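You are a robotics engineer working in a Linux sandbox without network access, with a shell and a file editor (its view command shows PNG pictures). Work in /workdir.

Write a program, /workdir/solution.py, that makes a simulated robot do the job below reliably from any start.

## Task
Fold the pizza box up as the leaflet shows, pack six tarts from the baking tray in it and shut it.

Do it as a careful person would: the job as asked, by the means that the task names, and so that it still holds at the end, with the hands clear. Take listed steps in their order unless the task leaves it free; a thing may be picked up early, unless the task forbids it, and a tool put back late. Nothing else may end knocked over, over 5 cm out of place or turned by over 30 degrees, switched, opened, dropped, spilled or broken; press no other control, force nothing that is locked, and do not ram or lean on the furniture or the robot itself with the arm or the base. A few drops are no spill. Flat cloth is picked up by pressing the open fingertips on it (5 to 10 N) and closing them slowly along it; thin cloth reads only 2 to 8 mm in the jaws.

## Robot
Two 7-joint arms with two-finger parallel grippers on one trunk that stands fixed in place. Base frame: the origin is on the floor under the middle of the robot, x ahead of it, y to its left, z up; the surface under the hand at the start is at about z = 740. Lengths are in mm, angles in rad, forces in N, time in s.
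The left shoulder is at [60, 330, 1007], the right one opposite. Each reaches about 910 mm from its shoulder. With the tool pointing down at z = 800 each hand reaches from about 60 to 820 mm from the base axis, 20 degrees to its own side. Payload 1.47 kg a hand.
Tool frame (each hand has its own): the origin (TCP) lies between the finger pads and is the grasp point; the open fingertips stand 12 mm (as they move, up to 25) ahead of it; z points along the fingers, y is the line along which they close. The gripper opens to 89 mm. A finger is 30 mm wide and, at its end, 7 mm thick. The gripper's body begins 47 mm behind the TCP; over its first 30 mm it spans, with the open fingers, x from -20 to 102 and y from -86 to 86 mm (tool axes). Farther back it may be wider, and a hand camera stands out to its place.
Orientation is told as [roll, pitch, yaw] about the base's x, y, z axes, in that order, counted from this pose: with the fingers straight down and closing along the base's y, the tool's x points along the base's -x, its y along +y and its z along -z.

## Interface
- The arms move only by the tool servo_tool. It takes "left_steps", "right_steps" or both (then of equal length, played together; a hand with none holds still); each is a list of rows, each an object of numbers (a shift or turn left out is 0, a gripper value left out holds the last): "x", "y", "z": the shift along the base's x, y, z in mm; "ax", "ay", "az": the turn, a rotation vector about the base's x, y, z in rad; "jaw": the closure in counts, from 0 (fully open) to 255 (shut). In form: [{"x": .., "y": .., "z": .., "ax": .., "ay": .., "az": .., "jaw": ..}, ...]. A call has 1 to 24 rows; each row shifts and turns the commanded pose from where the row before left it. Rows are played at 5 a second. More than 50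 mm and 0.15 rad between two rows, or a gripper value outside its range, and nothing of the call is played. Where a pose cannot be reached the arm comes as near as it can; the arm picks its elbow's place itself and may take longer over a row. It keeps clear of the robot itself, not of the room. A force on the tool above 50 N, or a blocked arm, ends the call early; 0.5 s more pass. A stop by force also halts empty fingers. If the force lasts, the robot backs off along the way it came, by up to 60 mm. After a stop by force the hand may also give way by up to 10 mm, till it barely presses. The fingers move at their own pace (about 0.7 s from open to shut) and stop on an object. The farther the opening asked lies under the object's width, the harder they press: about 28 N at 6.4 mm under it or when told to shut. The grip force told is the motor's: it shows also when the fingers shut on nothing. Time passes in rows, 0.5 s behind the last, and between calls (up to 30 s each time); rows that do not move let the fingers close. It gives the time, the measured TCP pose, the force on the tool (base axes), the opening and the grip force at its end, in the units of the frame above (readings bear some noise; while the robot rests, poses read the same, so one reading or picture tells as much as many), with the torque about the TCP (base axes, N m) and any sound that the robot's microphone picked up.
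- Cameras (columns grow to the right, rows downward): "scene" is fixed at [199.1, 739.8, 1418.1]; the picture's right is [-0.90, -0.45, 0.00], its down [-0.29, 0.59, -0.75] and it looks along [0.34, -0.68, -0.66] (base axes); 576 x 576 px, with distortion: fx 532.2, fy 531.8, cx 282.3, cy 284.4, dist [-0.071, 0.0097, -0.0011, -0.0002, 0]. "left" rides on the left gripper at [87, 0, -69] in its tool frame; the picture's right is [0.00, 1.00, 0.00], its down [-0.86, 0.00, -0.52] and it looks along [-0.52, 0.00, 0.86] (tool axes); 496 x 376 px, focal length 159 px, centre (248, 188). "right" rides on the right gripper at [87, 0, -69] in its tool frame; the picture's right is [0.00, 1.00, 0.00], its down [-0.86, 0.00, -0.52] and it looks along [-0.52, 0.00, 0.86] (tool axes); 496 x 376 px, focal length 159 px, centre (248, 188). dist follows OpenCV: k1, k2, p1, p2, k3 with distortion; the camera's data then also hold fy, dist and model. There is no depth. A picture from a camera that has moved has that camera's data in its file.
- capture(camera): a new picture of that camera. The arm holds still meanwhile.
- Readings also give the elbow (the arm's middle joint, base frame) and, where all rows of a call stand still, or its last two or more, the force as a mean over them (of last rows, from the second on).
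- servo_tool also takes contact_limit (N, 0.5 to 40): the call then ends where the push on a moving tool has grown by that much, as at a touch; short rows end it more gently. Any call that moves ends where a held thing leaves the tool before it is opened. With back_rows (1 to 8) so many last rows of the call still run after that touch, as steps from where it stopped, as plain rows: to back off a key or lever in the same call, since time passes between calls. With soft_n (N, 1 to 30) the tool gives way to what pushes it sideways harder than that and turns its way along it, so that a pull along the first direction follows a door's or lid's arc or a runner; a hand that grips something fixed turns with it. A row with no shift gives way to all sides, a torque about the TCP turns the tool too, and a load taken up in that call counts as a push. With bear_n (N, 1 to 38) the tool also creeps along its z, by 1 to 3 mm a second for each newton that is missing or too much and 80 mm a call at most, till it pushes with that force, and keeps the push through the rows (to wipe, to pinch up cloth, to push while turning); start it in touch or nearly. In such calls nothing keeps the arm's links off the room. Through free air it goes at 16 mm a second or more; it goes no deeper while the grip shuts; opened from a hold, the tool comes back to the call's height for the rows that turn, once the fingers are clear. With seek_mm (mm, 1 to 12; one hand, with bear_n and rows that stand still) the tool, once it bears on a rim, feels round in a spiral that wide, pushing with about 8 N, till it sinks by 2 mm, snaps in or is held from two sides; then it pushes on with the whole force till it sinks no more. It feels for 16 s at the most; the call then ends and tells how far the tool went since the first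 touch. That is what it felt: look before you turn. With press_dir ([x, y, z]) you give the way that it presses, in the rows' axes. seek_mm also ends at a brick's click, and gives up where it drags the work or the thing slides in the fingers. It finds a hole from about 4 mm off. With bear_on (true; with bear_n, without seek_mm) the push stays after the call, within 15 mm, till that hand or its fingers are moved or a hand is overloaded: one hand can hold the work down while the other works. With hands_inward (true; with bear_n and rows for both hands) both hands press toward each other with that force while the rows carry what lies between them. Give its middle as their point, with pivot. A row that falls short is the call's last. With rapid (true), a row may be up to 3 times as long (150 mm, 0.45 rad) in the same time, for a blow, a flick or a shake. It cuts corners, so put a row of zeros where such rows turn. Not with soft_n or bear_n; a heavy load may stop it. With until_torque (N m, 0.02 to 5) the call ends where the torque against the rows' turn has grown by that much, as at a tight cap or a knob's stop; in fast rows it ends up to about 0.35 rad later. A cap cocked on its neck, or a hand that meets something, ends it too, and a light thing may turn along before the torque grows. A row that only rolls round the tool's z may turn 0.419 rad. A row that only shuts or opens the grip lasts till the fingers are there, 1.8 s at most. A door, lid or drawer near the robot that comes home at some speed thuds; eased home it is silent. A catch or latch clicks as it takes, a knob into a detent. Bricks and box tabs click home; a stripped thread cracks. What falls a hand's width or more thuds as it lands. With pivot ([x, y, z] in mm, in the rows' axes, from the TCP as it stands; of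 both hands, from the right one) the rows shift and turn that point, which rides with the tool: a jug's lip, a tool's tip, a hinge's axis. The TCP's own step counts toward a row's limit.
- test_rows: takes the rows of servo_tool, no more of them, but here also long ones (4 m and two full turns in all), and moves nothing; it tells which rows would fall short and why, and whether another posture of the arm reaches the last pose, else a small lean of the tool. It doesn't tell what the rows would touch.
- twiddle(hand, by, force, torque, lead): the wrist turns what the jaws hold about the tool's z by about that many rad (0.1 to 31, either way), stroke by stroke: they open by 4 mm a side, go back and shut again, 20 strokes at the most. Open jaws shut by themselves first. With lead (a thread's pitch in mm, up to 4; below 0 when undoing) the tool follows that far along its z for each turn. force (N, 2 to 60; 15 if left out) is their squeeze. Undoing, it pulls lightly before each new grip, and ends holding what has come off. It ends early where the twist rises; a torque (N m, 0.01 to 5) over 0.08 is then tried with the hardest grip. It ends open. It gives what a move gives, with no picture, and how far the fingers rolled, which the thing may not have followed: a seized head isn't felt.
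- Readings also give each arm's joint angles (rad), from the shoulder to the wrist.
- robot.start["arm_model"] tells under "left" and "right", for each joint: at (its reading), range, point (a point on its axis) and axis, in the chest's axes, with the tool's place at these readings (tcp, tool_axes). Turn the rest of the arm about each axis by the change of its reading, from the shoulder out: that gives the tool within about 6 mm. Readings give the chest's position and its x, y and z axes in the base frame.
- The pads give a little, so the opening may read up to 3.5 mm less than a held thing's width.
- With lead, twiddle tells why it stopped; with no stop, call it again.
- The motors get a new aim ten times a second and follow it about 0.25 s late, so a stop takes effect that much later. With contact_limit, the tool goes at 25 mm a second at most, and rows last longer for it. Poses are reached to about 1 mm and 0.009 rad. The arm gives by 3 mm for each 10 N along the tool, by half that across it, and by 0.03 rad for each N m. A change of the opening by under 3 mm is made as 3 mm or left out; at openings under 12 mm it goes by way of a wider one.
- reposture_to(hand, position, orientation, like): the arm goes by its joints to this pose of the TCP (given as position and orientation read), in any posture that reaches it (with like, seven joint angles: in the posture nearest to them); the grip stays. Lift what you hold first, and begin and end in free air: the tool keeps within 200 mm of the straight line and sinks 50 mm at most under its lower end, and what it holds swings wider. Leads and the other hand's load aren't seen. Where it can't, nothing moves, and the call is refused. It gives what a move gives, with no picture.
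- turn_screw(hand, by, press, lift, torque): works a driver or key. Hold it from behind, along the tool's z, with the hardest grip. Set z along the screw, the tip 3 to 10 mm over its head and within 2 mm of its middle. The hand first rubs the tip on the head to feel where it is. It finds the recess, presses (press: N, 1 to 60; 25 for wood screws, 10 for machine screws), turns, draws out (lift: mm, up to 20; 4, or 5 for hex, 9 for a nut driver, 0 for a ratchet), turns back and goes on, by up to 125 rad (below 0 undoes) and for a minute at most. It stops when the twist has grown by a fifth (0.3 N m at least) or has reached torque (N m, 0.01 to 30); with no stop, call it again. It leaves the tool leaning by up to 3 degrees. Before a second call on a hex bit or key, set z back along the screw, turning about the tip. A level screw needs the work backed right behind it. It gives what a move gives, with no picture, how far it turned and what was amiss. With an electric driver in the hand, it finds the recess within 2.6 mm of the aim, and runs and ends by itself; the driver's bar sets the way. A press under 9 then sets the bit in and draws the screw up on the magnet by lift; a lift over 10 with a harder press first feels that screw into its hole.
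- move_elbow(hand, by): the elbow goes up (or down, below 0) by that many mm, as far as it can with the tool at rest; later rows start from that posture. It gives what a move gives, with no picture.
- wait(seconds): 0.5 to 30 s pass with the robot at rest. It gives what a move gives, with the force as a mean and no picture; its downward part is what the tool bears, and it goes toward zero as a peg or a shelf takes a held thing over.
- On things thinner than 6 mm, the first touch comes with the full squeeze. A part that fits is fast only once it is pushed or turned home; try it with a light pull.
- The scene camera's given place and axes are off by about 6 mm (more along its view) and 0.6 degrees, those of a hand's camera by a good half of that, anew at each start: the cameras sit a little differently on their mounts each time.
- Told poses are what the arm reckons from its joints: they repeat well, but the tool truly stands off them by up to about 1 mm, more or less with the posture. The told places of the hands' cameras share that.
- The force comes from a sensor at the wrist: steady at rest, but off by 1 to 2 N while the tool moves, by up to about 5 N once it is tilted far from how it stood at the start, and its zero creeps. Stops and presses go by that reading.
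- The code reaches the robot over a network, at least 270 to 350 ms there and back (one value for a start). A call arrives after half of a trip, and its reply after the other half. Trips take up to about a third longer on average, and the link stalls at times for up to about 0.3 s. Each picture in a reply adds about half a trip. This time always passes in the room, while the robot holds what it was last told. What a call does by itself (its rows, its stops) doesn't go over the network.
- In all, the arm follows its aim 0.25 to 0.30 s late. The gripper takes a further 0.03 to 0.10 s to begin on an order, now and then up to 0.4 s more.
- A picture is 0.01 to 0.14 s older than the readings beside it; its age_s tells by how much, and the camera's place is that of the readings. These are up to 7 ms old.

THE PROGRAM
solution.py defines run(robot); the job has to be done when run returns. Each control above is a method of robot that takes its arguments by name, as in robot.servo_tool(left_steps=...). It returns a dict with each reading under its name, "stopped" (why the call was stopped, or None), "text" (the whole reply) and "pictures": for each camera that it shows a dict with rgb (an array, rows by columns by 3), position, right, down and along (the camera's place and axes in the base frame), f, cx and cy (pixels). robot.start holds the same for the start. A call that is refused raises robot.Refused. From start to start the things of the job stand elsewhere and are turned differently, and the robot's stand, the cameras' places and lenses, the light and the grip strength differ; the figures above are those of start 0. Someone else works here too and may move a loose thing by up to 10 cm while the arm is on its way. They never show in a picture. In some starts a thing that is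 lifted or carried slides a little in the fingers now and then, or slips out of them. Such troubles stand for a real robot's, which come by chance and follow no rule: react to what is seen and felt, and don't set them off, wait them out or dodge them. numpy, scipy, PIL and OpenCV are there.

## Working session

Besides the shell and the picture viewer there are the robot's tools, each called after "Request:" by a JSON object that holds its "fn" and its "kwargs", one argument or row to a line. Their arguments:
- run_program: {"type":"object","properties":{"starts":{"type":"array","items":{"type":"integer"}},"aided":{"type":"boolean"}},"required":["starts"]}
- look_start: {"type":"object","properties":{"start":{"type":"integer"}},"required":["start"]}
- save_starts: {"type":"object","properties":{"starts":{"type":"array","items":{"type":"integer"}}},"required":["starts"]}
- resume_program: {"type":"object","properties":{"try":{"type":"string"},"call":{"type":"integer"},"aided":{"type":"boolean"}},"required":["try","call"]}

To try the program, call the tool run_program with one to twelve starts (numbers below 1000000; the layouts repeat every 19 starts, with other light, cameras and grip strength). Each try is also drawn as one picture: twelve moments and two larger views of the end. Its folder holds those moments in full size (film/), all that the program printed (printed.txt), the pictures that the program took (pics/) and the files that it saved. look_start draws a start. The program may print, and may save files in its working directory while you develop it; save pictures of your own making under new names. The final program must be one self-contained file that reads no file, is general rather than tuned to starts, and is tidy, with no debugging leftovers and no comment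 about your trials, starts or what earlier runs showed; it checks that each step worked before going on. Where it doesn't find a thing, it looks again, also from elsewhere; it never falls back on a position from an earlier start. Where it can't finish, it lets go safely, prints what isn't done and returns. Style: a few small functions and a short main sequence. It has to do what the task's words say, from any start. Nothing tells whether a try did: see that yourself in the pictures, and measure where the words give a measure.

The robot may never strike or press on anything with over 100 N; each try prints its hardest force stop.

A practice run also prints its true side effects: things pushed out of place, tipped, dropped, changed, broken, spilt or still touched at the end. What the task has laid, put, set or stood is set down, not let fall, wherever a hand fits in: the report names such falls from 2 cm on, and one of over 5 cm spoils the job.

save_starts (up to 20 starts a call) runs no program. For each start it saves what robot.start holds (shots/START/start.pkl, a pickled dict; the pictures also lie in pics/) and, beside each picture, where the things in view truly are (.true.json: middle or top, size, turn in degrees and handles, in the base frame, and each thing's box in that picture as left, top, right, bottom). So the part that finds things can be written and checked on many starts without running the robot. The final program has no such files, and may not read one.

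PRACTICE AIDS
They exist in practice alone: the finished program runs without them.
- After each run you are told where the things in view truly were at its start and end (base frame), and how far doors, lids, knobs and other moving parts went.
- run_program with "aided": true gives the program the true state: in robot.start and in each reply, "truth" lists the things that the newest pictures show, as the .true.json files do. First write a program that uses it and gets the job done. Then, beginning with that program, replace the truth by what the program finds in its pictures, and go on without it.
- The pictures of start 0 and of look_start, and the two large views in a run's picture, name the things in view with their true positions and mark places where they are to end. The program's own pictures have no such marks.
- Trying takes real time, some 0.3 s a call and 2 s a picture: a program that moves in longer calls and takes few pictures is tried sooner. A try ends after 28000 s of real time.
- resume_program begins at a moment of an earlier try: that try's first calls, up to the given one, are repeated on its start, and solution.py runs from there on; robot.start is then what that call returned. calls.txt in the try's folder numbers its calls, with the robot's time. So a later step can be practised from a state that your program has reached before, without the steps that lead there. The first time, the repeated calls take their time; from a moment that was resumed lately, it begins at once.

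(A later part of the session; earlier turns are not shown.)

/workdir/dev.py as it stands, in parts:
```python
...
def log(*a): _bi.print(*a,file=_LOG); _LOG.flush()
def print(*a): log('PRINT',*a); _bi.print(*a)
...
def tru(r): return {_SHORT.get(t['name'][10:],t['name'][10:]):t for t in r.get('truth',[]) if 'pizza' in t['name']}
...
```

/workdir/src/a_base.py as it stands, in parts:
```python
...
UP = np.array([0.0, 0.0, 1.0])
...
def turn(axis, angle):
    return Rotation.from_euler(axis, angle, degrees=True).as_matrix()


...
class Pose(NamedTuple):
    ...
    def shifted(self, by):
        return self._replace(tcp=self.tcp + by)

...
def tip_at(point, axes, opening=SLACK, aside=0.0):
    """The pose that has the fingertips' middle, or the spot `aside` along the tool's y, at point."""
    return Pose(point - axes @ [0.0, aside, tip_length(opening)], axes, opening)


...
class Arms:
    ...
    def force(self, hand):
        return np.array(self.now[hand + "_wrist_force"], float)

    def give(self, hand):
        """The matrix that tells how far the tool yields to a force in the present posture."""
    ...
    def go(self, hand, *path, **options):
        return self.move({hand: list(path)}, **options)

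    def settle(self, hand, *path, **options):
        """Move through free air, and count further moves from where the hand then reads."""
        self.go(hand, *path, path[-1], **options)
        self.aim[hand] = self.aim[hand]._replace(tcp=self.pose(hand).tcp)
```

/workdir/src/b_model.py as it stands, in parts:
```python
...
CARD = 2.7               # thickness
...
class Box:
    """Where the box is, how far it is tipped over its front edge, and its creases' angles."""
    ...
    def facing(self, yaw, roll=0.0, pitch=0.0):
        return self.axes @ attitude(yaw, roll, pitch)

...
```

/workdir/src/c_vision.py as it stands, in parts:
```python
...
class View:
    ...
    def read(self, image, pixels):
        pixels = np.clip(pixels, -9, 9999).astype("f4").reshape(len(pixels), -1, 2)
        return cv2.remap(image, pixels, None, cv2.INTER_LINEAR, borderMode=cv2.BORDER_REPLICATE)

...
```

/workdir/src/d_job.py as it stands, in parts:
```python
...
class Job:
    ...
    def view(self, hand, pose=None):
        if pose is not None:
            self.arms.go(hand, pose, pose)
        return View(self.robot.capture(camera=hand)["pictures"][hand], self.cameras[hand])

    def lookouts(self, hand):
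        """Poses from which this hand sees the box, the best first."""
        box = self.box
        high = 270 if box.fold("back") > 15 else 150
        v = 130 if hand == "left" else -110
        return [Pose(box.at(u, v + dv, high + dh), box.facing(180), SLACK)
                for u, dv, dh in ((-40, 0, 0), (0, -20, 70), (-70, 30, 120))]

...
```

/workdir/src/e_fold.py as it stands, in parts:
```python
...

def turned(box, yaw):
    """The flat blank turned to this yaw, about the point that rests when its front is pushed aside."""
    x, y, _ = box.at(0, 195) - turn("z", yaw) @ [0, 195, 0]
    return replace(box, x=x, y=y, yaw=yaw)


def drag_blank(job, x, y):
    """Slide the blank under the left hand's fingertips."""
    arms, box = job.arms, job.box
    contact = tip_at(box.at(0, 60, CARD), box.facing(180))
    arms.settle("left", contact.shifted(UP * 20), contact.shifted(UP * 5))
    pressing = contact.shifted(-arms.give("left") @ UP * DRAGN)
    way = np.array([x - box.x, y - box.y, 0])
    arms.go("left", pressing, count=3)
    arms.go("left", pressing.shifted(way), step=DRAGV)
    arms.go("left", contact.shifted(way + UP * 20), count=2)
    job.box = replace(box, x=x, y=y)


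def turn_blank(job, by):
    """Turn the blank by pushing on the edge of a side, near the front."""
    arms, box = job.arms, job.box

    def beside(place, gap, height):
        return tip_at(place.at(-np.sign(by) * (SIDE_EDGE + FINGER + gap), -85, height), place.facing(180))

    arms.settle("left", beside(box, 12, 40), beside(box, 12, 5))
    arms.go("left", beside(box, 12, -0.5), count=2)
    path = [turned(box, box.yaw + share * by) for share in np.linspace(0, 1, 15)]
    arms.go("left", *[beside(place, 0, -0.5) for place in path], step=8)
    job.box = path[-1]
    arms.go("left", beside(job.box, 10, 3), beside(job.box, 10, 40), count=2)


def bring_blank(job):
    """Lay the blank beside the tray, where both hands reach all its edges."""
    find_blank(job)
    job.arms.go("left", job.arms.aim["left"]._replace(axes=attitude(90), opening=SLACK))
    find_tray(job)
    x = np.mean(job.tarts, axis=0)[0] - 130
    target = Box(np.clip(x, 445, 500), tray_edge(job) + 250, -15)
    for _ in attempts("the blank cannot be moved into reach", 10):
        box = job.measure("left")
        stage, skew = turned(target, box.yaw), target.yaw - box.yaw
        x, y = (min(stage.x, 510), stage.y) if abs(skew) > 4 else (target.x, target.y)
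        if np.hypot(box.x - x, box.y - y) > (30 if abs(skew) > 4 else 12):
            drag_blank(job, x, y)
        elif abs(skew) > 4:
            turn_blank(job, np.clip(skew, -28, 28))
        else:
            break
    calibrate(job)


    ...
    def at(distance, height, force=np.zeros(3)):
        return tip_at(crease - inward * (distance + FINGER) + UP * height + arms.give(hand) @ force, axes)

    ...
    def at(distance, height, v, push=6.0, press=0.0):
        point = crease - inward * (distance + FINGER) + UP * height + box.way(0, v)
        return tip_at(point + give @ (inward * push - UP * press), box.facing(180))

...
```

Request:
{"fn": "run_program", "kwargs": {
  "starts": [0,6],
  "aided": true
}}

```text
start 0: the program ran to its end; ended at 64 s after 32 calls; force stops 0; side effects: none; picture: runs/055_start0/film.png
truly, at the start (base frame, mm): pizza box middle [590.0, 131.0, 741.0], turned 0.0 degrees; tart middle [659.0, -205.0, 754.0], turned 14.0 degrees; pizza box inside top [590.0, 132.0, 743.0], turned 0.0 degrees; tart middle [661.0, -122.0, 754.0], turned -43.0 degrees; tart middle [493.0, -118.0, 754.0], turned 89.0 degrees; tart middle [577.0, -120.0, 754.0], turned -157.0 degrees; tart middle [491.0, -201.0, 754.0], turned 146.0 degrees; tart middle [575.0, -203.0, 754.0], turned -100.0 degrees; pizza box left side middle [471.0, 130.0, 741.0], turned to 0.0 degrees (shut 90.0, open 0.0); baking tray middle [576.0, -162.0, 744.0], turned 89.0 degrees; pizza box left front ear middle [472.0, 3.0, 741.0], turned to -0.0 degrees (shut 90.0, open 0.0); pizza box left back ear middle [471.0, 254.0, 741.0], turned to 0.0 degrees (shut 90.0, open 0.0); rinse arm middle [655.0, -360.0, 762.0], turned 0.0 degrees;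 wash nozzle middle [545.0, -515.0, 764.0], turned -90.0 degrees; wash arm middle [655.0, -435.0, 764.0], turned 0.0 degrees; pizza box front wall middle [591.0, 6.0, 741.0], turned to -0.0 degrees (shut 90.0, open 0.0)
truly, at the end (base frame, mm): pizza box middle [444.0, 167.0, 742.0], turned -14.0 degrees; pizza box inside top [445.0, 168.0, 743.0], turned -14.0 degrees; tart middle [493.0, -118.0, 754.0], turned 89.0 degrees; tart middle [491.0, -201.0, 754.0], turned 146.0 degrees; pizza box front wall middle [415.0, 46.0, 742.0], turned to 0.1 degrees (shut 90.0, open 0.0); pizza box wall top middle [409.0, 21.0, 742.0], turned to -0.0 degrees (shut 90.0, open 0.0); pizza box back wall middle [474.0, 288.0, 742.0], turned to -0.0 degrees (shut 90.0, open 0.0); pizza box inner wall middle [403.0, -4.0, 742.0], turned to -0.0 degrees (shut 90.0, open 0.0); pizza box lid middle [502.0, 403.0, 742.0], turned to 0.0 degrees (shut 90.0, open 0.0); pizza box right front ear middle [530.0, 15.0, 742.0], turned to 0.1 degrees (shut 90.0, open 0.0); pizza box left front ear middle [299.0, 72.0, 742.0], turned to 0.2 degrees (shut 90.0, open 0.0); pizza box right back ear middle [589.0, 259.0, 742.0], turned to 0.2 degrees (shut 90.0, open 0.0); pizza box left back ear middle [358.0, 315.0, 742.0], turned to 0.1 degrees (shut 90.0, open 0.0); pizza box right lid wing middle [609.0, 380.0, 742.0], turned to 0.0 degrees (shut 90.0, open 0.0); pizza box left lid wing middle [396.0, 432.0, 742.0], turned to 0.0 degrees (shut 90.0, open 0.0); pizza box right side middle [560.0, 139.0, 742.0], turned to -0.0 degrees (shut 90.0, open 0.0)
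truly, parts that move: pizza box left side turns from 90 (shut) to 0 (open) degrees: 0 at the start, 0 to 0.2 on the way, 0.2 at the end; pizza box left front ear turns from 90 (shut) to 0 (open) degrees: -0 at the start, -0 to 0.2 on the way, 0.2 at the end; pizza box left back ear turns from 90 (shut) to 0 (open) degrees: 0 at the start, 0 to 0.1 on the way, 0.1 at the end; pizza box front wall turns from 90 (shut) to 0 (open) degrees: -0 at the start, -0 to 0.1 on the way, 0.1 at the end; pizza box inner wall turns from 90 (shut) to 0 (open) degrees: 0 at the start, 0 to 0 on the way, -0 at the end; pizza box wall top turns from 90 (shut) to 0 (open) degrees: 0 at the start, 0 to 0 on the way, -0 at the end; pizza box back wall turns from 90 (shut) to 0 (open) degrees: -0 at the start, -0 to -0 on the way, -0 at the end; pizza box lid turns from 90 (shut) to 0 (open) degrees: 0 at the start, 0 to 0 on the way, 0 at the end

start 6: the program ran to its end; ended at 53 s after 24 calls; force stops 1, the hardest at 50 N; side effects: pizza box is still touched; picture: runs/055_start6/film.png
truly, at the start (base frame, mm): pizza box middle [474.0, 272.0, 742.0], turned 39.0 degrees; tart middle [678.0, 34.0, 754.0], turned -37.0 degrees; pizza box inside top [473.0, 273.0, 743.0], turned 39.0 degrees; tart middle [511.0, 20.0, 754.0], turned 95.0 degrees; tart middle [602.0, -55.0, 754.0], turned -94.0 degrees; tart middle [518.0, -63.0, 754.0], turned 152.0 degrees; tart middle [595.0, 27.0, 754.0], turned -151.0 degrees; tart middle [686.0, -48.0, 754.0], turned 20.0 degrees; rinse arm middle [605.0, -210.0, 762.0], turned 0.0 degrees; pizza box left side middle [381.0, 196.0, 742.0], turned to 0.0 degrees (shut 90.0, open 0.0); baking tray middle [598.0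, -14.0, 744.0], turned 95.0 degrees; pizza box left back ear middle [303.0, 292.0, 742.0], turned to 0.0 degrees (shut 90.0, open 0.0); wash arm middle [605.0, -285.0, 764.0], turned 0.0 degrees; pizza box back wall middle [395.0, 368.0, 741.0], turned to -0.0 degrees (shut 90.0, open 0.0); pizza box left front ear middle [462.0, 99.0, 742.0], turned to 0.0 degrees (shut 90.0, open 0.0); pizza box front wall middle [552.0, 176.0, 741.0], turned to -0.0 degrees (shut 90.0, open 0.0)
truly, at the end (base frame, mm): pizza box middle [458.0, 311.0, 741.0], turned 18.0 degrees; tart middle [678.0, 34.0, 754.0], turned -37.0 degrees; pizza box inside top [457.0, 313.0, 743.0], turned 18.0 degrees; tart middle [511.0, 20.0, 754.0], turned 95.0 degrees; tart middle [602.0, -55.0, 754.0], turned -94.0 degrees; tart middle [518.0, -63.0, 754.0], turned 152.0 degrees; tart middle [595.0, 27.0, 754.0], turned -151.0 degrees; tart middle [686.0, -48.0, 754.0], turned 20.0 degrees; pizza box back wall middle [419.0, 429.0, 742.0], turned to 0.1 degrees (shut 90.0, open 0.0); pizza box right back ear middle [532.0, 466.0, 742.0], turned to 0.3 degrees (shut 90.0, open 0.0); pizza box right side middle [571.0, 349.0, 742.0], turned to 0.3 degrees (shut 90.0, open 0.0); pizza box left back ear middle [306.0, 391.0, 742.0], turned to 0.3 degrees (shut 90.0, open 0.0); pizza box left side middle [345.0, 274.0, 742.0], turned to 0.4 degrees (shut 90.0, open 0.0); pizza box lid middle [381.0, 542.0, 742.0], turned to -0.1 degrees (shut 90.0, open 0.0); pizza box front wall middle [497.0, 194.0, 742.0], turned to 0.2 degrees (shut 90.0, open 0.0); pizza box right lid wing middle [484.0, 580.0, 742.0], turned to 0.0 degrees (shut 90.0, open 0.0)
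truly, parts that move: pizza box left side turns from 90 (shut) to 0 (open) degrees: 0 at the start, 0 to 0.4 on the way, 0.4 at the end; pizza box left back ear turns from 90 (shut) to 0 (open) degrees: 0 at the start, 0 to 0.3 on the way, 0.3 at the end; pizza box back wall turns from 90 (shut) to 0 (open) degrees: -0 at the start, -0 to 0.1 on the way, 0.1 at the end; pizza box left front ear turns from 90 (shut) to 0 (open) degrees: 0 at the start, 0 to 0 on the way, 0 at the end; pizza box front wall turns from 90 (shut) to 0 (open) degrees: -0 at the start, -0 to 0.2 on the way, 0.2 at the end; pizza box inner wall turns from 90 (shut) to 0 (open) degrees: 0 at the start, 0 to 0 on the way, -0 at the end; pizza box wall top turns from 90 (shut) to 0 (open) degrees: -0 at the start, -0 to -0 on the way, -0 at the end; pizza box lid turns from 90 (shut) to 0 (open) degrees: 0 at the start, -0.1 to 0 on the way, -0.1 at the end
```

```bash
cd /workdir && cat runs/055_start0/log.txt runs/055_start6/log.txt | cut -c1-170
```

```text
=== STEP 0 bring the blank into reach call 0
   CAL 589.9,132.4,y0.3  q0.93 [array([ 0.2,  1. , -1.6, -0.1,  0.4,  0.3])]
1  L 445,125,1049 F[ 0.3 0. -0.1] w9.2   box=590,131,741,y0,t0
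2  R 514,-160,958 F[-0.2 -0.1 -0.3] w88.7   
3 cap right   
4  L 549,262,889 F[ 0.1 -0.2 -0.1] w9.2   
5 cap left   
   MEAS left 591.5,131.1,y0.4  err 1.5 0.1 0.4  q0.89
6  L 591,190,772 F[ 0.3 0.2 -0.2] w9.2   
7  L 590,190,767 F[-1.  0.4 10.3] w9.2   
8  L 500,227,767 F[ 3.9 -1.8 9.5] w9.2   box=513,157,741,y-1,t0
9  L 499,228,787 F[0. 0.2 0. ] w9.2   box=511,157,741,y-1,t0
10  L 458,298,889 F[0.3 0.1 0.1] w9.2   
11 cap left   
   MEAS left 512.1,157.5,y-0.9  err 1.1 0.5 0.1  q0.95
12  L 680,69,769 F[0.1 0.3 0.5] w9.2   
13  L 678,70,764 F[0.2 0.4 0.2] w9.2   
14  L 594,42,765 F[0.2 0. 0.3] w9.2   box=459,165,742,y-11,t0
15  L 603,39,804 F[ 0.4 0.4 -0.2] w9.2   
16  L 459,300,890 F[0.1 0. 0.2] w9.2   
17 cap left   
   MEAS left 459.6,164.7,y-10.8  err 0.6 -0.3 0.2  q0.91
18  L 609,50,769 F[ 0.1 0.5 -0.1] w9.2   
19  L 610,49,764 F[0. 0.4 0.8] w9.2   
20  L 575,45,764 F[0.4 0.1 0.2] w9.2   box=444,167,742,y-14,t0
21  L 585,43,805 F[0.2 0.4 0.1] w9.2   
22  L 441,304,891 F[0.1 0.1 0.1] w9.2   
23 cap left   
   MEAS left 445.5,167.0,y-13.5  err 1.5 -0.0 0.5  q0.88
24  L 481,313,871 F[0.2 0.3 0.4] w9.2 R 414,40,868 F[-0.1 -0.1 0.1] w7.9   
25 cap left   
26 cap right   
27  L 462,318,871 F[0.3 0.1 0.1] w9.2 R 395,45,869 F[ 0. -0.2 -0.1] w7.9   
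28 cap left   
29 cap right   
30  L 482,313,871 F[0. 0.6 0.1] w9.2 R 414,40,869 F[-0.1 0.  0. ] w7.9   
31 cap left   
32 cap right   
   CAL 444.6,166.9,y-13.6  q0.89 [array([-3. ,  1.6, -0.9, -0.1,  0.1,  0.2]), array([-2.9,  1.2, -3.9, -0.1, -0.1,  0.2])]
=== DONE {'box': '444,167,742,y-14,t0'}
=== STEP 0 bring the blank into reach call 0
   CAL 474.3,270.8,y39.6  q0.98 [array([-0. ,  1.8, -3.3, -0. , -0.1, -0.1])]
1  L 403,226,1045 F[0.1 0.1 0. ] w9.2   box=474,272,742,y39,t0
2  R 530,21,959 F[0. 0.2 0. ] w88.8   
3 cap right   
4  L 361,345,889 F[-0.1 0.  0.1] w8.8   
5 cap left   
   MEAS left 472.1,275.9,y39.6  err -1.9 3.9 0.6  q0.82
6  L 434,322,772 F[0. 0.4 0.3] w8.8   
7  L 432,321,768 F[-0.8 0.6 10.2] w9.2   box=474,272,741,y39,t0
8  L 469,417,768 F[-1.7 -5.3 12.9] w9.2   box=512,344,741,y39,t0
9  L 470,420,787 F[-0.3 0.  0. ] w8.8   box=512,345,741,y39,t0
10  L 395,448,889 F[-0.2 0.2 -0.1] w8.8   
11 cap left   
   MEAS left 511.7,347.9,y38.9  err -0.3 2.9 -0.1  q0.91
12  L 695,387,769 F[0. 0. 0.] w9.2   
13  L 696,387,765 F[-1.8 -0.6 3.5] w8.8   
14  L 620,277,765 F[2.9 2.4 6. ] w8.8   box=439,304,742,y23,t0
15  L 596,254,765 F[2.7 2.5 5.8] w8.8   box=418,295,742,y19,t0
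16  L 605,256,805 F[-0.4 -0.4 0. ] w8.8   
17  L 361,427,889 F[ 0.1 -0.1 -0.1] w8.8   
18 cap left   
   MEAS left 418.0,298.2,y19.0  err -0.0 3.2 -0.0  q0.89
19  L 398,354,772 F[-0.4 0.3 0.2] w9.2   
20  L 396,355,767 F[-2.5 -1.4 11.8] w8.8   box=418,295,741,y19,t0
21  L 442,376,768 F[-0.2 0.4 0.8] w9.2 stopped in row 8 (left hand): the force on the tool passed its limit a  box=458,311,741,y18,t0
=== FAIL     ~~~~~~~^^^^^^^^^^^^^^^^^^^^^^^^^^^^^^^^^^^^^^^^^^^
  File "solution.py", line 174, in go
    return self.move({hand: list(path)}, **options)
           ~~~~~~~~~^^^^^^^^^^^^^^^^^^^^^^^^^^^^^^^
  File "solution.py", line 163, in move
    raise Trouble("a move was stopped: " + stop)
<run_path>.Trouble: a move was stopped: stopped in row 8 (left hand): the force on the tool passed its limit at 50 N (the readings are from after the stop); the commanded

22 cap left   
23 cap right   
24 cap scene   
```

```bash
cd /workdir && cat > exp/x1.py <<'E'
def trial(job):
    arms=job.arms
    def truebox():
        job.view('left',job.lookouts('left')[0]); t=tru(job.robot.truth)['box']; job.box=Box(*t['centre'][:2],t['yaw'])
    for N,V,op in CONF:
        stops=0; slip=[]
        for k in range(10):
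            truebox(); box=job.box
            x,y=[(540,230),(450,190),(530,170),(450,240)][k%4]
            contact = tip_at(box.at(0, 50, CARD), box.facing(180),op)
            arms.settle("left", contact.shifted(UP * 20), contact.shifted(UP * 5))
            f0=arms.force('left')
            pressing = contact.shifted(-arms.give("left") @ UP * N)
            way = np.array([x - box.x, y - box.y, 0])
            arms.go("left", pressing, count=3)
            try: arms.go("left", pressing.shifted(way), step=V)
            except Trouble as e: stops+=1; log('STOP',job.robot.truth.get('text'),arms.now['text']); slip.append(-1); continue
            arms.go("left", contact.shifted(way + UP * 20), count=2)
            t=tru(job.robot.truth)['box']['centre']; slip.append(int(100*np.hypot(t[0]-x,t[1]-y)/np.linalg.norm(way)))
        print('N',N,'V',V,'op',op,'stops',stops,slip)
STEPS=((0,0),('t',trial))
KEEP=False
E
./mk "$(cat exp/x1.py)" "RESUME=('055_start0',1)" "CONF=[(10,10,SLACK),(4,10,SLACK),(4,25,SLACK),(6,10,70)]"; ls runs/055_start0/*.pkl; sed -i 's/        log(.=== DONE.,rec.seen)/        _pk.dump(dict(_state(job),n=rec.n),open("step%d.pkl"%(i+1),"wb")); log("=== DONE",rec.n,rec.seen)/' dev.py; grep -n DONE dev.py; ./mk "$(cat exp/x1.py)" "STEPS=(('b',bring_blank),('t',trial))" "DRAGN=10;DRAGV=10" "CONF=[(10,10,SLACK),(4,10,SLACK),(4,25,SLACK),(6,10,70)]"
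```

```text
runs/055_start0/cap003.pkl
runs/055_start0/cap005.pkl
runs/055_start0/cap011.pkl
runs/055_start0/cap017.pkl
runs/055_start0/cap023.pkl
runs/055_start0/cap025.pkl
runs/055_start0/cap026.pkl
runs/055_start0/cap028.pkl
runs/055_start0/cap029.pkl
runs/055_start0/cap031.pkl
runs/055_start0/cap032.pkl
runs/055_start0/meas003.pkl
runs/055_start0/meas009.pkl
runs/055_start0/meas015.pkl
runs/055_start0/meas021.pkl
runs/055_start0/step0.pkl
61:        _pk.dump(dict(_state(job),n=rec.n),open("step%d.pkl"%(i+1),"wb")); log("=== DONE",rec.n,rec.seen)
```

Request:
{"fn": "run_program", "kwargs": {
  "starts": [0],
  "aided": true
}}

```text
start 0: the program ran to its end; ended at 440 s after 271 calls; force stops 1, the hardest at 50 N; side effects: none; picture: runs/056_start0/film.png
truly, at the start (base frame, mm): pizza box middle [590.0, 131.0, 741.0], turned 0.0 degrees; tart middle [659.0, -205.0, 754.0], turned 14.0 degrees; pizza box inside top [590.0, 132.0, 743.0], turned 0.0 degrees; tart middle [661.0, -122.0, 754.0], turned -43.0 degrees; tart middle [493.0, -118.0, 754.0], turned 89.0 degrees; tart middle [577.0, -120.0, 754.0], turned -157.0 degrees; tart middle [491.0, -201.0, 754.0], turned 146.0 degrees; tart middle [575.0, -203.0, 754.0], turned -100.0 degrees; pizza box left side middle [471.0, 130.0, 741.0], turned to 0.0 degrees (shut 90.0, open 0.0); baking tray middle [576.0, -162.0, 744.0], turned 89.0 degrees; pizza box left front ear middle [472.0, 3.0, 741.0], turned to -0.0 degrees (shut 90.0, open 0.0); pizza box left back ear middle [471.0, 254.0, 741.0], turned to 0.0 degrees (shut 90.0, open 0.0); rinse arm middle [655.0, -360.0, 762.0], turned 0.0 degrees; wash nozzle middle [545.0, -515.0, 764.0], turned -90.0 degrees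; wash arm middle [655.0, -435.0, 764.0], turned 0.0 degrees; pizza box front wall middle [591.0, 6.0, 741.0], turned to -0.0 degrees (shut 90.0, open 0.0)
truly, at the end (base frame, mm): pizza box middle [482.0, 208.0, 741.0], turned -21.0 degrees; pizza box inside top [482.0, 209.0, 743.0], turned -21.0 degrees; tart middle [493.0, -118.0, 754.0], turned 89.0 degrees; tart middle [491.0, -201.0, 754.0], turned 146.0 degrees; pizza box left side middle [370.0, 250.0, 742.0], turned to 0.5 degrees (shut 90.0, open 0.0); pizza box back wall middle [525.0, 324.0, 742.0], turned to 0.0 degrees (shut 90.0, open 0.0); pizza box inner wall middle [420.0, 43.0, 742.0], turned to -0.0 degrees (shut 90.0, open 0.0); pizza box wall top middle [429.0, 67.0, 742.0], turned to -0.0 degrees (shut 90.0, open 0.0); pizza box front wall middle [438.0, 91.0, 742.0], turned to 0.1 degrees (shut 90.0, open 0.0); pizza box left back ear middle [414.0, 365.0, 742.0], turned to 0.4 degrees (shut 90.0, open 0.0); pizza box right side middle [593.0, 166.0, 742.0], turned to 0.4 degrees (shut 90.0, open 0.0); pizza box right back ear middle [637.0, 282.0, 742.0], turned to 0.3 degrees (shut 90.0, open 0.0); pizza box right front ear middle [549.0, 47.0, 742.0], turned to 0.3 degrees (shut 90.0, open 0.0); pizza box left front ear middle [326.0, 131.0, 742.0], turned to 0.4 degrees (shut 90.0, open 0.0); pizza box lid middle [567.0, 436.0, 742.0], turned to -0.0 degrees (shut 90.0, open 0.0); pizza box left lid wing middle [466.0, 477.0, 742.0], turned to 0.1 degrees (shut 90.0, open 0.0)
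truly, parts that move: pizza box left side turns from 90 (shut) to 0 (open) degrees: 0 at the start, 0 to 0.5 on the way, 0.5 at the end; pizza box left front ear turns from 90 (shut) to 0 (open) degrees: -0 at the start, -0 to 0.4 on the way, 0.4 at the end; pizza box left back ear turns from 90 (shut) to 0 (open) degrees: 0 at the start, 0 to 0.4 on the way, 0.4 at the end; pizza box front wall turns from 90 (shut) to 0 (open) degrees: -0 at the start, -0 to 0.3 on the way, 0.1 at the end; pizza box inner wall turns from 90 (shut) to 0 (open) degrees: 0 at the start, 0 to 0 on the way, -0 at the end; pizza box wall top turns from 90 (shut) to 0 (open) degrees: 0 at the start, 0 to 0 on the way, -0 at the end; pizza box back wall turns from 90 (shut) to 0 (open) degrees: -0 at the start, -0 to 0.1 on the way, 0 at the end; pizza box lid turns from 90 (shut) to 0 (open) degrees: 0 at the start, -0.1 to 0 on the way, -0 at the end
N 10 V 10 op 8.7 stops 1 [27, 18, -1, 24, 18, 25, 13, 20, 19, 18]
N 4 V 10 op 8.7 stops 0 [47, 45, 35, 41, 50, 48, 46, 45, 35, 47]
N 4 V 25 op 8.7 stops 0 [56, 67, 60, 43, 61, 57, 46, 52, 53, 62]
N 6 V 10 op 70 stops 0 [41, 42, 24, 37, 44, 44, 25, 38, 25, 45]
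```

```bash
cd /workdir && grep -A22 -B6 '^STOP' runs/056_start0/log.txt | cut -c1-260 | head -50; ls runs/056_start0 | grep -v pkl
```

```text
44  L 461,239,787 F[0.2 0.2 0.4] w9.2   box=463,195,741,y-15,t0
45  L 511,341,890 F[0.3 0.1 0.1] w9.2   
46 cap left   
47  L 475,242,772 F[0.2 0.1 0.3] w9.2   
48  L 475,243,767 F[-1.2 -0.5 9.6] w9.2   
49  L 519,227,767 F[-0.5 0.4 2.1] w9.2 stopped in row 7 (left hand): the force on the tool passed its limit a  box=503,182,741,y-14,t0
STOP t: 93.8
left_position: [519.3, 227.8, 767.6]
left_orientation: [-0.002, -0.005, 2.878]
left_wrist_force: [-0.5, 0.4, 2.1]
left_wrist_torque: [-0.02, 0.0, 0.0]
left_width: 9.2
left_gripper_force: 0.2
left_joint angles: [0.438, 0.356, -0.215, 2.238, 0.136, 0.565, -0.141]
left_elbow: [200.9, 276.2, 1263.9]
right_position: [421.5, 39.2, 869.6]
right_orientation: [-0.002, 0.003, 2.906]
right_wrist_force: [0.0, 0.2, -0.1]
right_wrist_torque: [-0.02, 0.0, 0.01]
right_width: 7.9
right_gripper_force: 0.1
right_joint angles: [1.696, 0.452, -0.99, 1.983, 0.463, 0.949, 0.71]
right_elbow: [83.9, -172.0, 1257.9]
left joints allow a turn about the tool's z of: [3.665, -3.84]
chest position: [-0.1, 0.1, 1007.0]
chest axes: [[1.0, 0.0, 0.0001], [0.0, 1.0, 0.0], [-0.0001, 0.0, 1.0]]
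stops so far: 1, the hardest at 50 N
stopped in row 7 (left hand): the force on the tool passed its limit at 50 N (the readings are from after the stop); the commanded pose is now the measured one t: 93.8
left_position: [519.3, 227.8, 767.6]
calls.txt
film
film.png
log.txt
pics
printed.txt
solution.py
```

```bash
cd /workdir && python3 - <<'E'
s=open('src/e_fold.py').read()
a=s.index('def turned'); b=s.index('def turn_blank')
new='''def turned(box, yaw):
    """The flat blank turned to this yaw, about the point that rests when its front is pushed aside."""
    x, y, _ = box.at(0, 300) - turn("z", yaw) @ [0, 300, 0]
    return replace(box, x=x, y=y, yaw=yaw)


def drag_blank(job, x, y):
    """Slide the blank under the left hand's fingertips, which slip on it by about a quarter."""
    arms, box = job.arms, job.box
    way = np.array([x - box.x, y - box.y, 0])
    contact = tip_at(box.at(0, 25, CARD) - 0.15 * way, box.facing(180))
    arms.settle("left", contact.shifted(UP * 20), contact.shifted(UP * 5))
    arms.go("left", contact.shifted(-arms.give("left") @ UP * 7), count=3)
    arms.go("left", arms.aim["left"].shifted(1.3 * way), touch=15)
    arms.go("left", arms.aim["left"].shifted(UP * 25), count=2)
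    job.box = replace(box, x=x, y=y)


'''
s=s[:a]+new+s[b:]
s=s.replace("np.clip(skew, -28, 28)","np.clip(skew, -20, 20)").replace('''"the blank cannot be moved into reach", 10)''','''"the blank cannot be moved into reach", 14)''')
s=s.replace("beside(box, 12, -0.5)","beside(box, 12, 0)").replace("beside(place, 0, -0.5)","beside(place, 0, 0)")
open('src/e_fold.py','w').write(s)
E
./mk
```

```text
(no output)
```

Request:
{"fn": "run_program", "kwargs": {
  "starts": [0],
  "aided": true
}}

```text
start 0: the program ran to its end; ended at 370 s after 167 calls; force stops 0; side effects: pizza box front is still touched; pizza box inner is still touched; picture: runs/057_start0/film.png
truly, at the start (base frame, mm): pizza box middle [590.0, 131.0, 741.0], turned 0.0 degrees; tart middle [659.0, -205.0, 754.0], turned 14.0 degrees; pizza box inside top [590.0, 132.0, 743.0], turned 0.0 degrees; tart middle [661.0, -122.0, 754.0], turned -43.0 degrees; tart middle [493.0, -118.0, 754.0], turned 89.0 degrees; tart middle [577.0, -120.0, 754.0], turned -157.0 degrees; tart middle [491.0, -201.0, 754.0], turned 146.0 degrees; tart middle [575.0, -203.0, 754.0], turned -100.0 degrees; pizza box left side middle [471.0, 130.0, 741.0], turned to 0.0 degrees (shut 90.0, open 0.0); baking tray middle [576.0, -162.0, 744.0], turned 89.0 degrees; pizza box left front ear middle [472.0, 3.0, 741.0], turned to -0.0 degrees (shut 90.0, open 0.0); pizza box left back ear middle [471.0, 254.0, 741.0], turned to 0.0 degrees (shut 90.0, open 0.0); rinse arm middle [655.0, -360.0, 762.0], turned 0.0 degrees; wash nozzle middle [545.0, -515.0, 764.0], turned -90.0 degrees; wash arm middle [655.0, -435.0, 764.0], turned 0.0 degrees; pizza box front wall middle [591.0, 6.0,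 741.0], turned to -0.0 degrees (shut 90.0, open 0.0)
truly, at the end (base frame, mm): pizza box middle [446.0, 218.0, 742.0], turned 24.0 degrees; pizza box inside top [446.0, 219.0, 743.0], turned 24.0 degrees; tart middle [661.0, -122.0, 754.0], turned -43.0 degrees; tart middle [493.0, -118.0, 754.0], turned 89.0 degrees; tart middle [491.0, -201.0, 754.0], turned 146.0 degrees; pizza box wall top middle [487.0, 128.0, 787.0], turned to 90.4 degrees (shut 90.0, open 0.0); pizza box inner wall middle [486.0, 131.0, 765.0], turned to 90.2 degrees (shut 90.0, open 0.0); pizza box front wall middle [488.0, 125.0, 764.0], turned to 89.7 degrees (shut 90.0, open 0.0); pizza box right front ear middle [549.0, 156.0, 765.0], turned to 89.6 degrees (shut 90.0, open 0.0); pizza box right side middle [535.0, 258.0, 764.0], turned to 89.2 degrees (shut 90.0, open 0.0); pizza box left side middle [358.0, 178.0, 764.0], turned to 89.2 degrees (shut 90.0, open 0.0); pizza box right lid wing middle [455.0, 463.0, 824.0], turned to 0.0 degrees (shut 90.0, open 0.0); pizza box lid flap middle [318.0, 501.0, 889.0], turned to -0.5 degrees (shut 90.0, open 0.0); pizza box right back ear middle [471.0, 338.0, 764.0], turned to 87.6 degrees (shut 90.0, open 0.0); pizza box left back ear middle [341.0, 278.0, 764.0], turned to 88.2 degrees (shut 90.0, open 0.0); pizza box lid middle [357.0, 416.0, 823.0], turned to 2.8 degrees (shut 90.0, open 0.0)
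truly, parts that move: pizza box left side turns from 90 (shut) to 0 (open) degrees: 0 at the start, 0 to 146 on the way, 89.2 at the end; pizza box left front ear turns from 90 (shut) to 0 (open) degrees: -0 at the start, -27.8 to 150.4 on the way, 89.6 at the end; pizza box left back ear turns from 90 (shut) to 0 (open) degrees: 0 at the start, -27.7 to 149.9 on the way, 88.2 at the end; pizza box front wall turns from 90 (shut) to 0 (open) degrees: -0 at the start, -0 to 91.1 on the way, 89.7 at the end; pizza box inner wall turns from 90 (shut) to 0 (open) degrees: 0 at the start, -0.5 to 109.6 on the way, 90.2 at the end; pizza box wall top turns from 90 (shut) to 0 (open) degrees: 0 at the start, -0.8 to 97.5 on the way, 90.4 at the end; pizza box back wall turns from 90 (shut) to 0 (open) degrees: -0 at the start, -2.5 to 0.2 on the way, -2.5 at the end; pizza box lid turns from 90 (shut) to 0 (open) degrees: 0 at the start, -1.4 to 16.4 on the way, 2.8 at the end
```

```bash
cd /workdir && cat > lg <<'E'
#!/bin/bash
# lg [run prefix|-] [start] : print log
d=$(ls -d /workdir/runs/${1/-/}*_start${2:-*} | tail -1); echo $d; cut -c1-${W:-175} $d/log.txt
E
chmod +x lg; ./lg -
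```

```text
/workdir/runs/057_start0
=== STEP 0 bring the blank into reach call 0
   CAL 589.9,132.4,y0.3  q0.93 [array([ 0.2,  1. , -1.6, -0.1,  0.4,  0.3])]
1  L 445,125,1049 F[-0.1 -0.2 -0.4] w9.2   box=590,131,741,y0,t0
2  R 514,-160,959 F[-0.1 0. -0.1] w88.7   
3 cap right   
4  L 549,261,889 F[0.3 0. 0.3] w9.2   
5 cap left   
   MEAS left 591.6,131.0,y0.4  err 1.6 0.0 0.4  q0.90
6  L 604,150,771 F[ 0.3 0.1 -0.1] w9.2   
7  L 602,150,767 F[-0.6 0.2 7.3] w9.2   box=591,131,741,y0,t0
8  L 511,189,767 F[-0.6 0.  0.9] w9.2 stopped in row 3 (left hand): the force on the tool changed by as much  box=514,156,741,y-2,t0
9  L 511,189,792 F[0. 0.2 0.2] w9.2   
10  L 469,295,889 F[0.1 0.1 0. ] w9.2   
11 cap left   
   MEAS left 515.9,156.8,y-2.2  err 1.9 0.8 -0.2  q0.93
12  L 681,65,769 F[-0.1 0.2 -0.1] w9.2   
13  L 681,65,764 F[0. 0.1 0.6] w9.2   
14  L 579,44,764 F[0.3 0. 0.3] w9.2   box=450,170,742,y-14,t0
15  L 589,42,804 F[0.1 0.3 0.1] w9.2   
16  L 445,303,890 F[0.1 0. 0.2] w9.2   
17 cap left   
   MEAS left 451.0,170.2,y-14.2  err 1.0 0.2 -0.2  q0.85
18  L 488,316,870 F[0.2 0. 0.4] w9.2 R 419,44,869 F[ 0. -0.2 -0.1] w7.9   
19 cap left   
20 cap right   
21  L 468,321,870 F[0.5 0.2 0. ] w9.2 R 399,48,869 F[0. 0.1 0. ] w7.9   
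22 cap left   
23 cap right   
24  L 488,316,870 F[0.1 0.2 0.1] w9.2 R 419,44,870 F[0. 0. 0.2] w7.9   
25 cap left   
26 cap right   
   CAL 450.2,170.3,y-14.3  q0.90 [array([-3.2,  1.9, -0.9, -0.2,  0.1,  0.2]), array([-2.7,  1.4, -3.9, -0.1, -0.1,  0.2])]
=== STEP 1 fold the sides up call 26
27  L 443,307,890 F[0.3 0.3 0.3] w9.2   
28 cap left   
   MEAS left 450.7,170.8,y-14.2  err 0.7 0.8 -0.2  q0.92
29  L 459,365,890 F[0.2 0.3 0. ] w9.2   
30  R 452,116,775 F[-0.1 -0.6 0.7] w7.9   
31  R 450,114,770 F[-1.2 -2.3 29.4] w7.9   box=450,170,741,y-14,t0
32  R 450,114,770 F[-0.7 -0.5 34.1] w7.9   
33  L 444,307,891 F[-0.1 0.2 0.2] w9.2   
34 cap left   
   MEAS left 450.6,170.9,y-14.3  err 0.6 0.9 -0.3  q0.86
35  L 292,212,770 F[0.4 0.4 0.2] w9.2   
36  L 293,210,765 F[-0.5 0.2 3.8] w9.2   
37  L 298,209,765 F[-10.6  0.9  4.8] w9.2 R 449,114,769 F[ 5.8 -2.4 33.7] w9.2   
38  L 316,204,801 F[-14.7  5.6 11.2] w9.2   LS=53 box=451,170,741,y-15,t0
39  L 291,210,768 F[0.4 0.2 0.4] w9.2 R 450,114,769 F[-0.7 -0.7 34.1] w8.5   LS=23
40  L 382,242,786 F[-10.2 -1.3 16.1] w8.5   LB=-14 LF=-14 LS=142 box=453,171,741,y-16,t0
41 wait   LB=-28 LF=-28 LS=146 box=454,171,741,y-16,t0
42  L 336,255,856 F[0.1 0.2 0.2] w7.9   LB=-12 LF=-12 LS=86
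43  L 444,306,889 F[0.4 0.4 0.1] w7.9   
44 cap left   
   MEAS left 453.9,172.2,y-15.9  err -0.1 1.2 0.1 ('side', -1)=83 q0.85
45  L 611,126,769 F[0.2 0. 0.4] w7.9   
46  L 609,127,764 F[1.2 0.2 2.7] w7.9   
47  L 603,129,764 F[ 9.3 -2.2 8.2] w7.9 R 452,114,769 F[-2.4 5. 29.7] w7.9   
48  L 586,134,798 F[15.6 -3.2 8.2] w7.9   RS=48 box=451,171,741,y-15,t0
49  L 610,127,767 F[0.2 0.2 0.3] w7.9 R 450,114,770 F[-0.7 -0.8 33.9] w7.9   RS=21
50  L 548,199,786 F[ 4.6 -5.1 12.5] w8.5   RB=-6 RF=-6 RS=138 box=449,172,741,y-14,t0
51 wait   RB=-15 RF=-15 RS=141
52  L 595,189,852 F[ 0.2 0.1 -0.1] w7.9   RB=-1 RF=-1 RS=84
53  L 450,308,889 F[0. 0. 0.] w7.9   
54 cap left   
   MEAS left 449.8,173.1,y-14.2  err 0.8 1.1 -0.2 ('side', 1)=80 q0.77
=== STEP 2 fold the ears in call 54
55  L 614,264,774 F[-0.1 0.1 0. ] w7.9   
56  L 532,235,774 F[-0.1 1.  0.3] w7.9   RB=150 RS=82
57 wait   
58  L 554,277,844 F[ 0.  0.1 -0.1] w7.9   RB=88
59  L 442,308,889 F[ 0.2 0.1 -0.1] w7.9   
60 cap left   
   MEAS left 449.4,172.8,y-14.2  err 0.4 0.8 -0.2 ('ear', 1, 1)=88 q0.75
61  L 348,330,774 F[ 0.1 -0.1 0.2] w7.9   
62  L 406,268,774 F[ 1.1 -0.1 0.5] w7.9   LB=150 LS=84
63 wait   
64  L 405,315,844 F[ 0.3 0.1 -0.2] w7.9   LB=88
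65  L 441,309,890 F[ 0.  0.3 -0.1] w7.9   
66 cap left   
   MEAS left 448.3,173.3,y-14.5  err -0.7 1.3 -0.5 ('ear', -1, 1)=88 q0.82
67  R 448,115,899 F[-0.4 -0.3 0.5] w7.9   box=448,171,741,y-14,t0
68  R 398,-20,894 F[ 0.2 0.2 -0.1] w7.9   
69  L 453,199,776 F[-0.1 0.2 0. ] w7.9   
70  L 452,200,770 F[-4.5 -0.1 26. ] w7.9   box=449,171,741,y-14,t0
71  L 452,200,770 F[-0.4 -0.7 33.1] w7.9   
72  R 381,77,890 F[-0.2 -0.2 -0.1] w7.9   
73 cap right   
   MEAS right 447.0,171.9,y-13.8  err -2.0 0.9 0.2  q0.57
74  R 548,14,774 F[-0.1 0.  0. ] w7.9   
75  R 491,77,775 F[-0.8 0.2 -0.2] w7.9   RF=149 RS=80
76 wait   
77  R 491,30,844 F[ 0.1 -0.2 -0.2] w7.9   RF=88
78  R 381,74,890 F[ 0. -0.1 -0.1] w7.9   
79 cap right   
   MEAS right 447.3,171.8,y-13.8  err -1.7 0.8 0.2 ('ear', 1, -1)=85 q0.61
80  R 284,79,774 F[ 0. -0.2 -0.1] w7.9   
81  R 364,108,774 F[ 0.5 -0.7 -0.1] w7.9   LF=150
82 wait   
83  R 342,65,844 F[-0.3 -0.3 -0.6] w7.9   LF=88
84  R 382,74,889 F[-0.1 -0.2 -0.1] w7.9   
85 cap right   
   MEAS right 447.0,171.7,y-13.8  err -2.0 0.7 0.2 ('ear', -1, -1)=88 q0.59
=== STEP 3 fold and lock the front wall call 85
86  R 397,-32,864 F[ 0.1 -0.2 -0.1] w7.9   
87  R 395,-40,769 F[ 0. -0.2 -0.3] w7.9   
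88  R 395,-40,764 F[-0.6 -1.  3.6] w7.9   
89  L 452,200,770 F[-0.9 2.1 33.8] w8.5 R 396,-33,764 F[-1. -3.9 5.8] w7.9   
90  R 403,-3,833 F[ 0.1 -5.5 2.4] w7.9   FW=35 IW=11 WT=13
91  L 452,200,770 F[-0.4 -0.8 33.2] w8.5 R 394,-41,767 F[-0.3 -0.3 0. ] w7.9   FW=11 IW=0 WT=-1
92  R 396,-32,771 F[-0.3 0.1 -0.4] w0.0   
93  R 399,-23,775 F[ 0.8 -4.2 0. ] w0.0   
94  R 399,-21,784 F[-1. -6.1 0.8] w0.0   FW=15 WT=1
95  R 400,-17,794 F[-0.5 -7.5 1.6] w0.0   FW=19 IW=3 WT=4 box=449,172,741,y-14,t0
96  R 402,-9,808 F[-0.8 -9.1 3.5] w0.0   FW=25 IW=7 WT=8
97  R 405,0,820 F[-1.9 -9.7 6.3] w0.0   FW=29 IW=13 WT=14
98  R 408,11,827 F[-0.4 -6.4 5.1] w0.0   IW=15 WT=26
99  R 411,26,831 F[ 0.9 -4.1 2.9] w0.0   FW=31 WT=43
100  R 415,41,831 F[ 0.6 -3.1 1.2] w0.0   FW=34 WT=59
101  R 418,54,827 F[ 1. -3.1 1. ] w0.0   FW=37 IW=12 WT=76
102  R 419,62,830 F[-1.2 -1.9 0.2] w0.0   FW=45 IW=10
103  R 422,71,829 F[-0.3 -2.6 0.9] w0.0   FW=54
104  R 425,84,828 F[ 0.1 -2.4 1.2] w0.0   FW=67 IW=8
105  R 428,96,824 F[-1. -1.6 2.4] w0.0   FW=79 LF=90 RF=97 WT=74
106  R 430,104,820 F[-0.6 -1.5 3. ] w0.0   FW=86 LF=99 RF=107
107  R 431,106,817 F[0. 0.4 5.7] w0.0   FW=89 IW=10 LF=103 RF=111
108  R 424,80,813 F[0. 0.4 3.8] w55.3   LS=86
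109  R 425,82,806 F[0.3 0.2 5.6] w55.6   FW=91 LS=89 WT=83
110  R 426,85,801 F[0.7 1.2 6.8] w56.0   IW=12 LF=100 RF=108 WT=88
111  R 427,90,800 F[ 1.5 3.7 10.6] w50.0   LF=95
112  R 428,93,799 F[-1.8 1.6 18.6] w45.5   IW=19 LF=92 RF=106 WT=85
113  R 427,91,798 F[-6.1 -5. 28.6] w41.9   IW=34 LF=97 WT=78
114  R 426,88,779 F[0.3 0.3 2.4] w34.4 stopped in row 2 (right hand): the held thing left the tool; the comma  IW=44 LF=91 RF=91 WT=97 box=449,171,741,y-14,t0
115  L 452,201,770 F[-1.3 0.7 3.9] w7.9 R 425,86,775 F[0. 1.1 2.1] w33.1 stopped in row 1 (right hand): the held thing left the tool; the comma  IW=50 box=448,171,741,y-14,t0
116  L 451,201,770 F[-0.2 0.4 34.5] w7.9 R 424,84,773 F[0.4 1.7 2.9] w33.7   IW=53
117  R 424,83,769 F[0.7 2.2 2.7] w28.8   FW=89 IW=59
118  R 424,84,767 F[-1.  1.3 3.7] w28.8   
119  R 424,83,767 F[ 0.3 3.8 -0.4] w25.9   IW=62 box=449,171,741,y-14,t0
120  R 424,81,768 F[-0.3 3.9 0.8] w20.9   IW=82 WT=83
121  R 423,78,768 F[-0.4 4.9 1.3] w14.4   IW=102 WT=71
122  R 422,75,768 F[-1.  1.6 3.3] w9.2   IW=110 box=448,170,741,y-14,t0
123  R 424,75,769 F[-0.2 -0.1 -0.3] w29.2   IW=102 WT=77
124  R 423,74,844 F[ 0. -0.2 -0.2] w29.2   box=449,170,741,y-14,t0
125  R 424,78,815 F[ 0.1 -0.2 -0.1] w0.0   
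126  R 423,77,811 F[ 2.3 1.4 28.5] w0.0  click, click IW=89 WT=90 box=448,170,741,y-14,t0
127  R 423,77,836 F[ 0. -0.2 -0.3] w0.0   
128  R 381,72,889 F[-0.3 0.1 -0.1] w10.1   RS=89
129  L 451,200,899 F[-0.3 -0.6 0. ] w7.9   box=448,171,741,y-14,t0
=== STEP 4 raise the back wall call 129
130  L 494,365,964 F[-0.1 -0.1 -0.1] w7.9   
131  R 382,73,889 F[ 0.  0.2 -0.1] w10.1   
132 cap right   
   MEAS right 450.0,169.2,y-13.9  err 2.0 -1.8 0.1  q0.72
133  R 425,72,829 F[-0.2 -0.2 -0.2] w40.0   
134  R 426,74,778 F[ 0.2 -0.6 -0.5] w40.0   
135  R 426,74,778 F[-0.3 -0.3 0.3] w9.5   box=447,170,742,y-14,t0
136  R 489,130,778 F[-0.3 0. -0.2] w9.5   box=453,221,742,y20,t0
137  L 374,330,889 F[-0.1 0.  0.2] w7.9   
138 cap left   
   MEAS left 456.1,222.3,y20.5  err 3.1 1.3 0.5 back=0 q0.74
139  R 490,128,778 F[ 0.1 0. -0.3] w9.5   box=453,221,746,y20,t2
140  R 491,125,778 F[-0.1 -0.2 -0.2] w9.5   BW=-2 box=454,220,751,y20,t5
141  R 492,124,778 F[-0.2 0.3 0. ] w9.5   box=454,219,756,y20,t8
142  R 492,122,778 F[ 0.1 -0.1 -0.2] w9.5   box=454,219,761,y20,t11
143  R 493,121,778 F[-0.1 0.2 -0.1] w9.5   box=455,218,766,y20,t14
144  L 305,624,854 F[ 0.2 -0.2 -0.1] w79.9   
145  L 326,569,844 F[ 0.2 -0.3 0.2] w79.9   
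146  L 326,569,844 F[ 0.2 -0.6 0.1] w2.9   
147  L 327,564,861 F[0. 0.1 0.1] w2.9 R 492,123,778 F[-0.2 -0.5 -0.1] w9.5   LID=4 box=454,219,759,y20,t10
148  L 329,559,864 F[-0.5 0.3 -0.3] w3.2 R 491,126,778 F[ 0.3 -0.6 -0.2] w9.5   LID=9 box=454,220,751,y20,t5
149  L 332,551,867 F[-0.6 1.3 -0.1] w3.2 R 490,129,778 F[ 0.7 -1.4 -0.2] w9.5   LID=13 box=454,220,742,y20,t0
150  L 346,513,927 F[-0.8 1.2 0. ] w3.2 R 489,129,778 F[ 0.1 -1.2 -0.1] w9.5   LID=16 box=453,221,743,y20,t0
151  L 365,461,976 F[-0.6 0.6 -0.1] w3.2 R 489,130,778 F[ 0.4 -0.5 -0.1] w9.5   box=453,221,743,y20,t1
152  L 389,399,1007 F[-0.5 0.7 -0.1] w3.2 R 489,130,778 F[ 0.7 -0.4 0.1] w9.5   box=453,221,743,y20,t0
153  L 415,331,1021 F[-1.3 0.2 0. ] w3.2 R 490,130,779 F[1.1 0.2 0.6] w9.5   box=454,221,742,y20,t0
154  L 431,286,1019 F[-1.5 0.6 -0.2] w3.2 R 490,129,779 F[ 1.1 -0.4 1.3] w9.5   
155 wait   LID=14
156  L 354,493,950 F[-0.3 -0.6 -0.1] w3.2   LID=5 box=453,221,742,y20,t0
157  L 354,493,949 F[-0.1 -0.3 0. ] w59.2   
158  L 340,531,994 F[ 0.2 -0.2 0. ] w59.2   
159  L 372,329,1010 F[0.1 0.2 0. ] w10.1   LID=3 box=454,221,742,y20,t0
160 cap left   
   MEAS left 456.0,222.3,y20.6  err 2.0 1.3 0.6 back=33 q0.77
=== STEP 5 fold the wings and the flap call 160
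161  R 489,129,778 F[-0.1 0.3 0. ] w9.5   box=447,218,742,y24,t0
162  L 357,319,1009 F[-0.3 -0.1 0. ] w10.1   box=446,218,742,y24,t0
163 cap left   
   MEAS left 448.9,219.4,y24.8  err 2.9 1.4 0.8 back=32 q0.77
164  L 474,517,971 F[-0.4 0.1 0.3] w70.0   
=== FAIL     ~~~~~~~^^^^^^^^^^^^^^^^^^^^^^^^^^^^^^^^^^^^^^^^^^^^^^^^^^^^^^^^^^^^^^^^^^
  File "solution.py", line 174, in go
    return self.move({hand: list(path)}, **options)
           ~~~~~~~~~^^^^^^^^^^^^^^^^^^^^^^^^^^^^^^^
  File "solution.py", line 170, in move
    raise Trouble("the %s hand does not reach its place" % hand)
<run_path>.Trouble: the left hand does not reach its place

165 cap left   
166 cap right   
167 cap scene   
```

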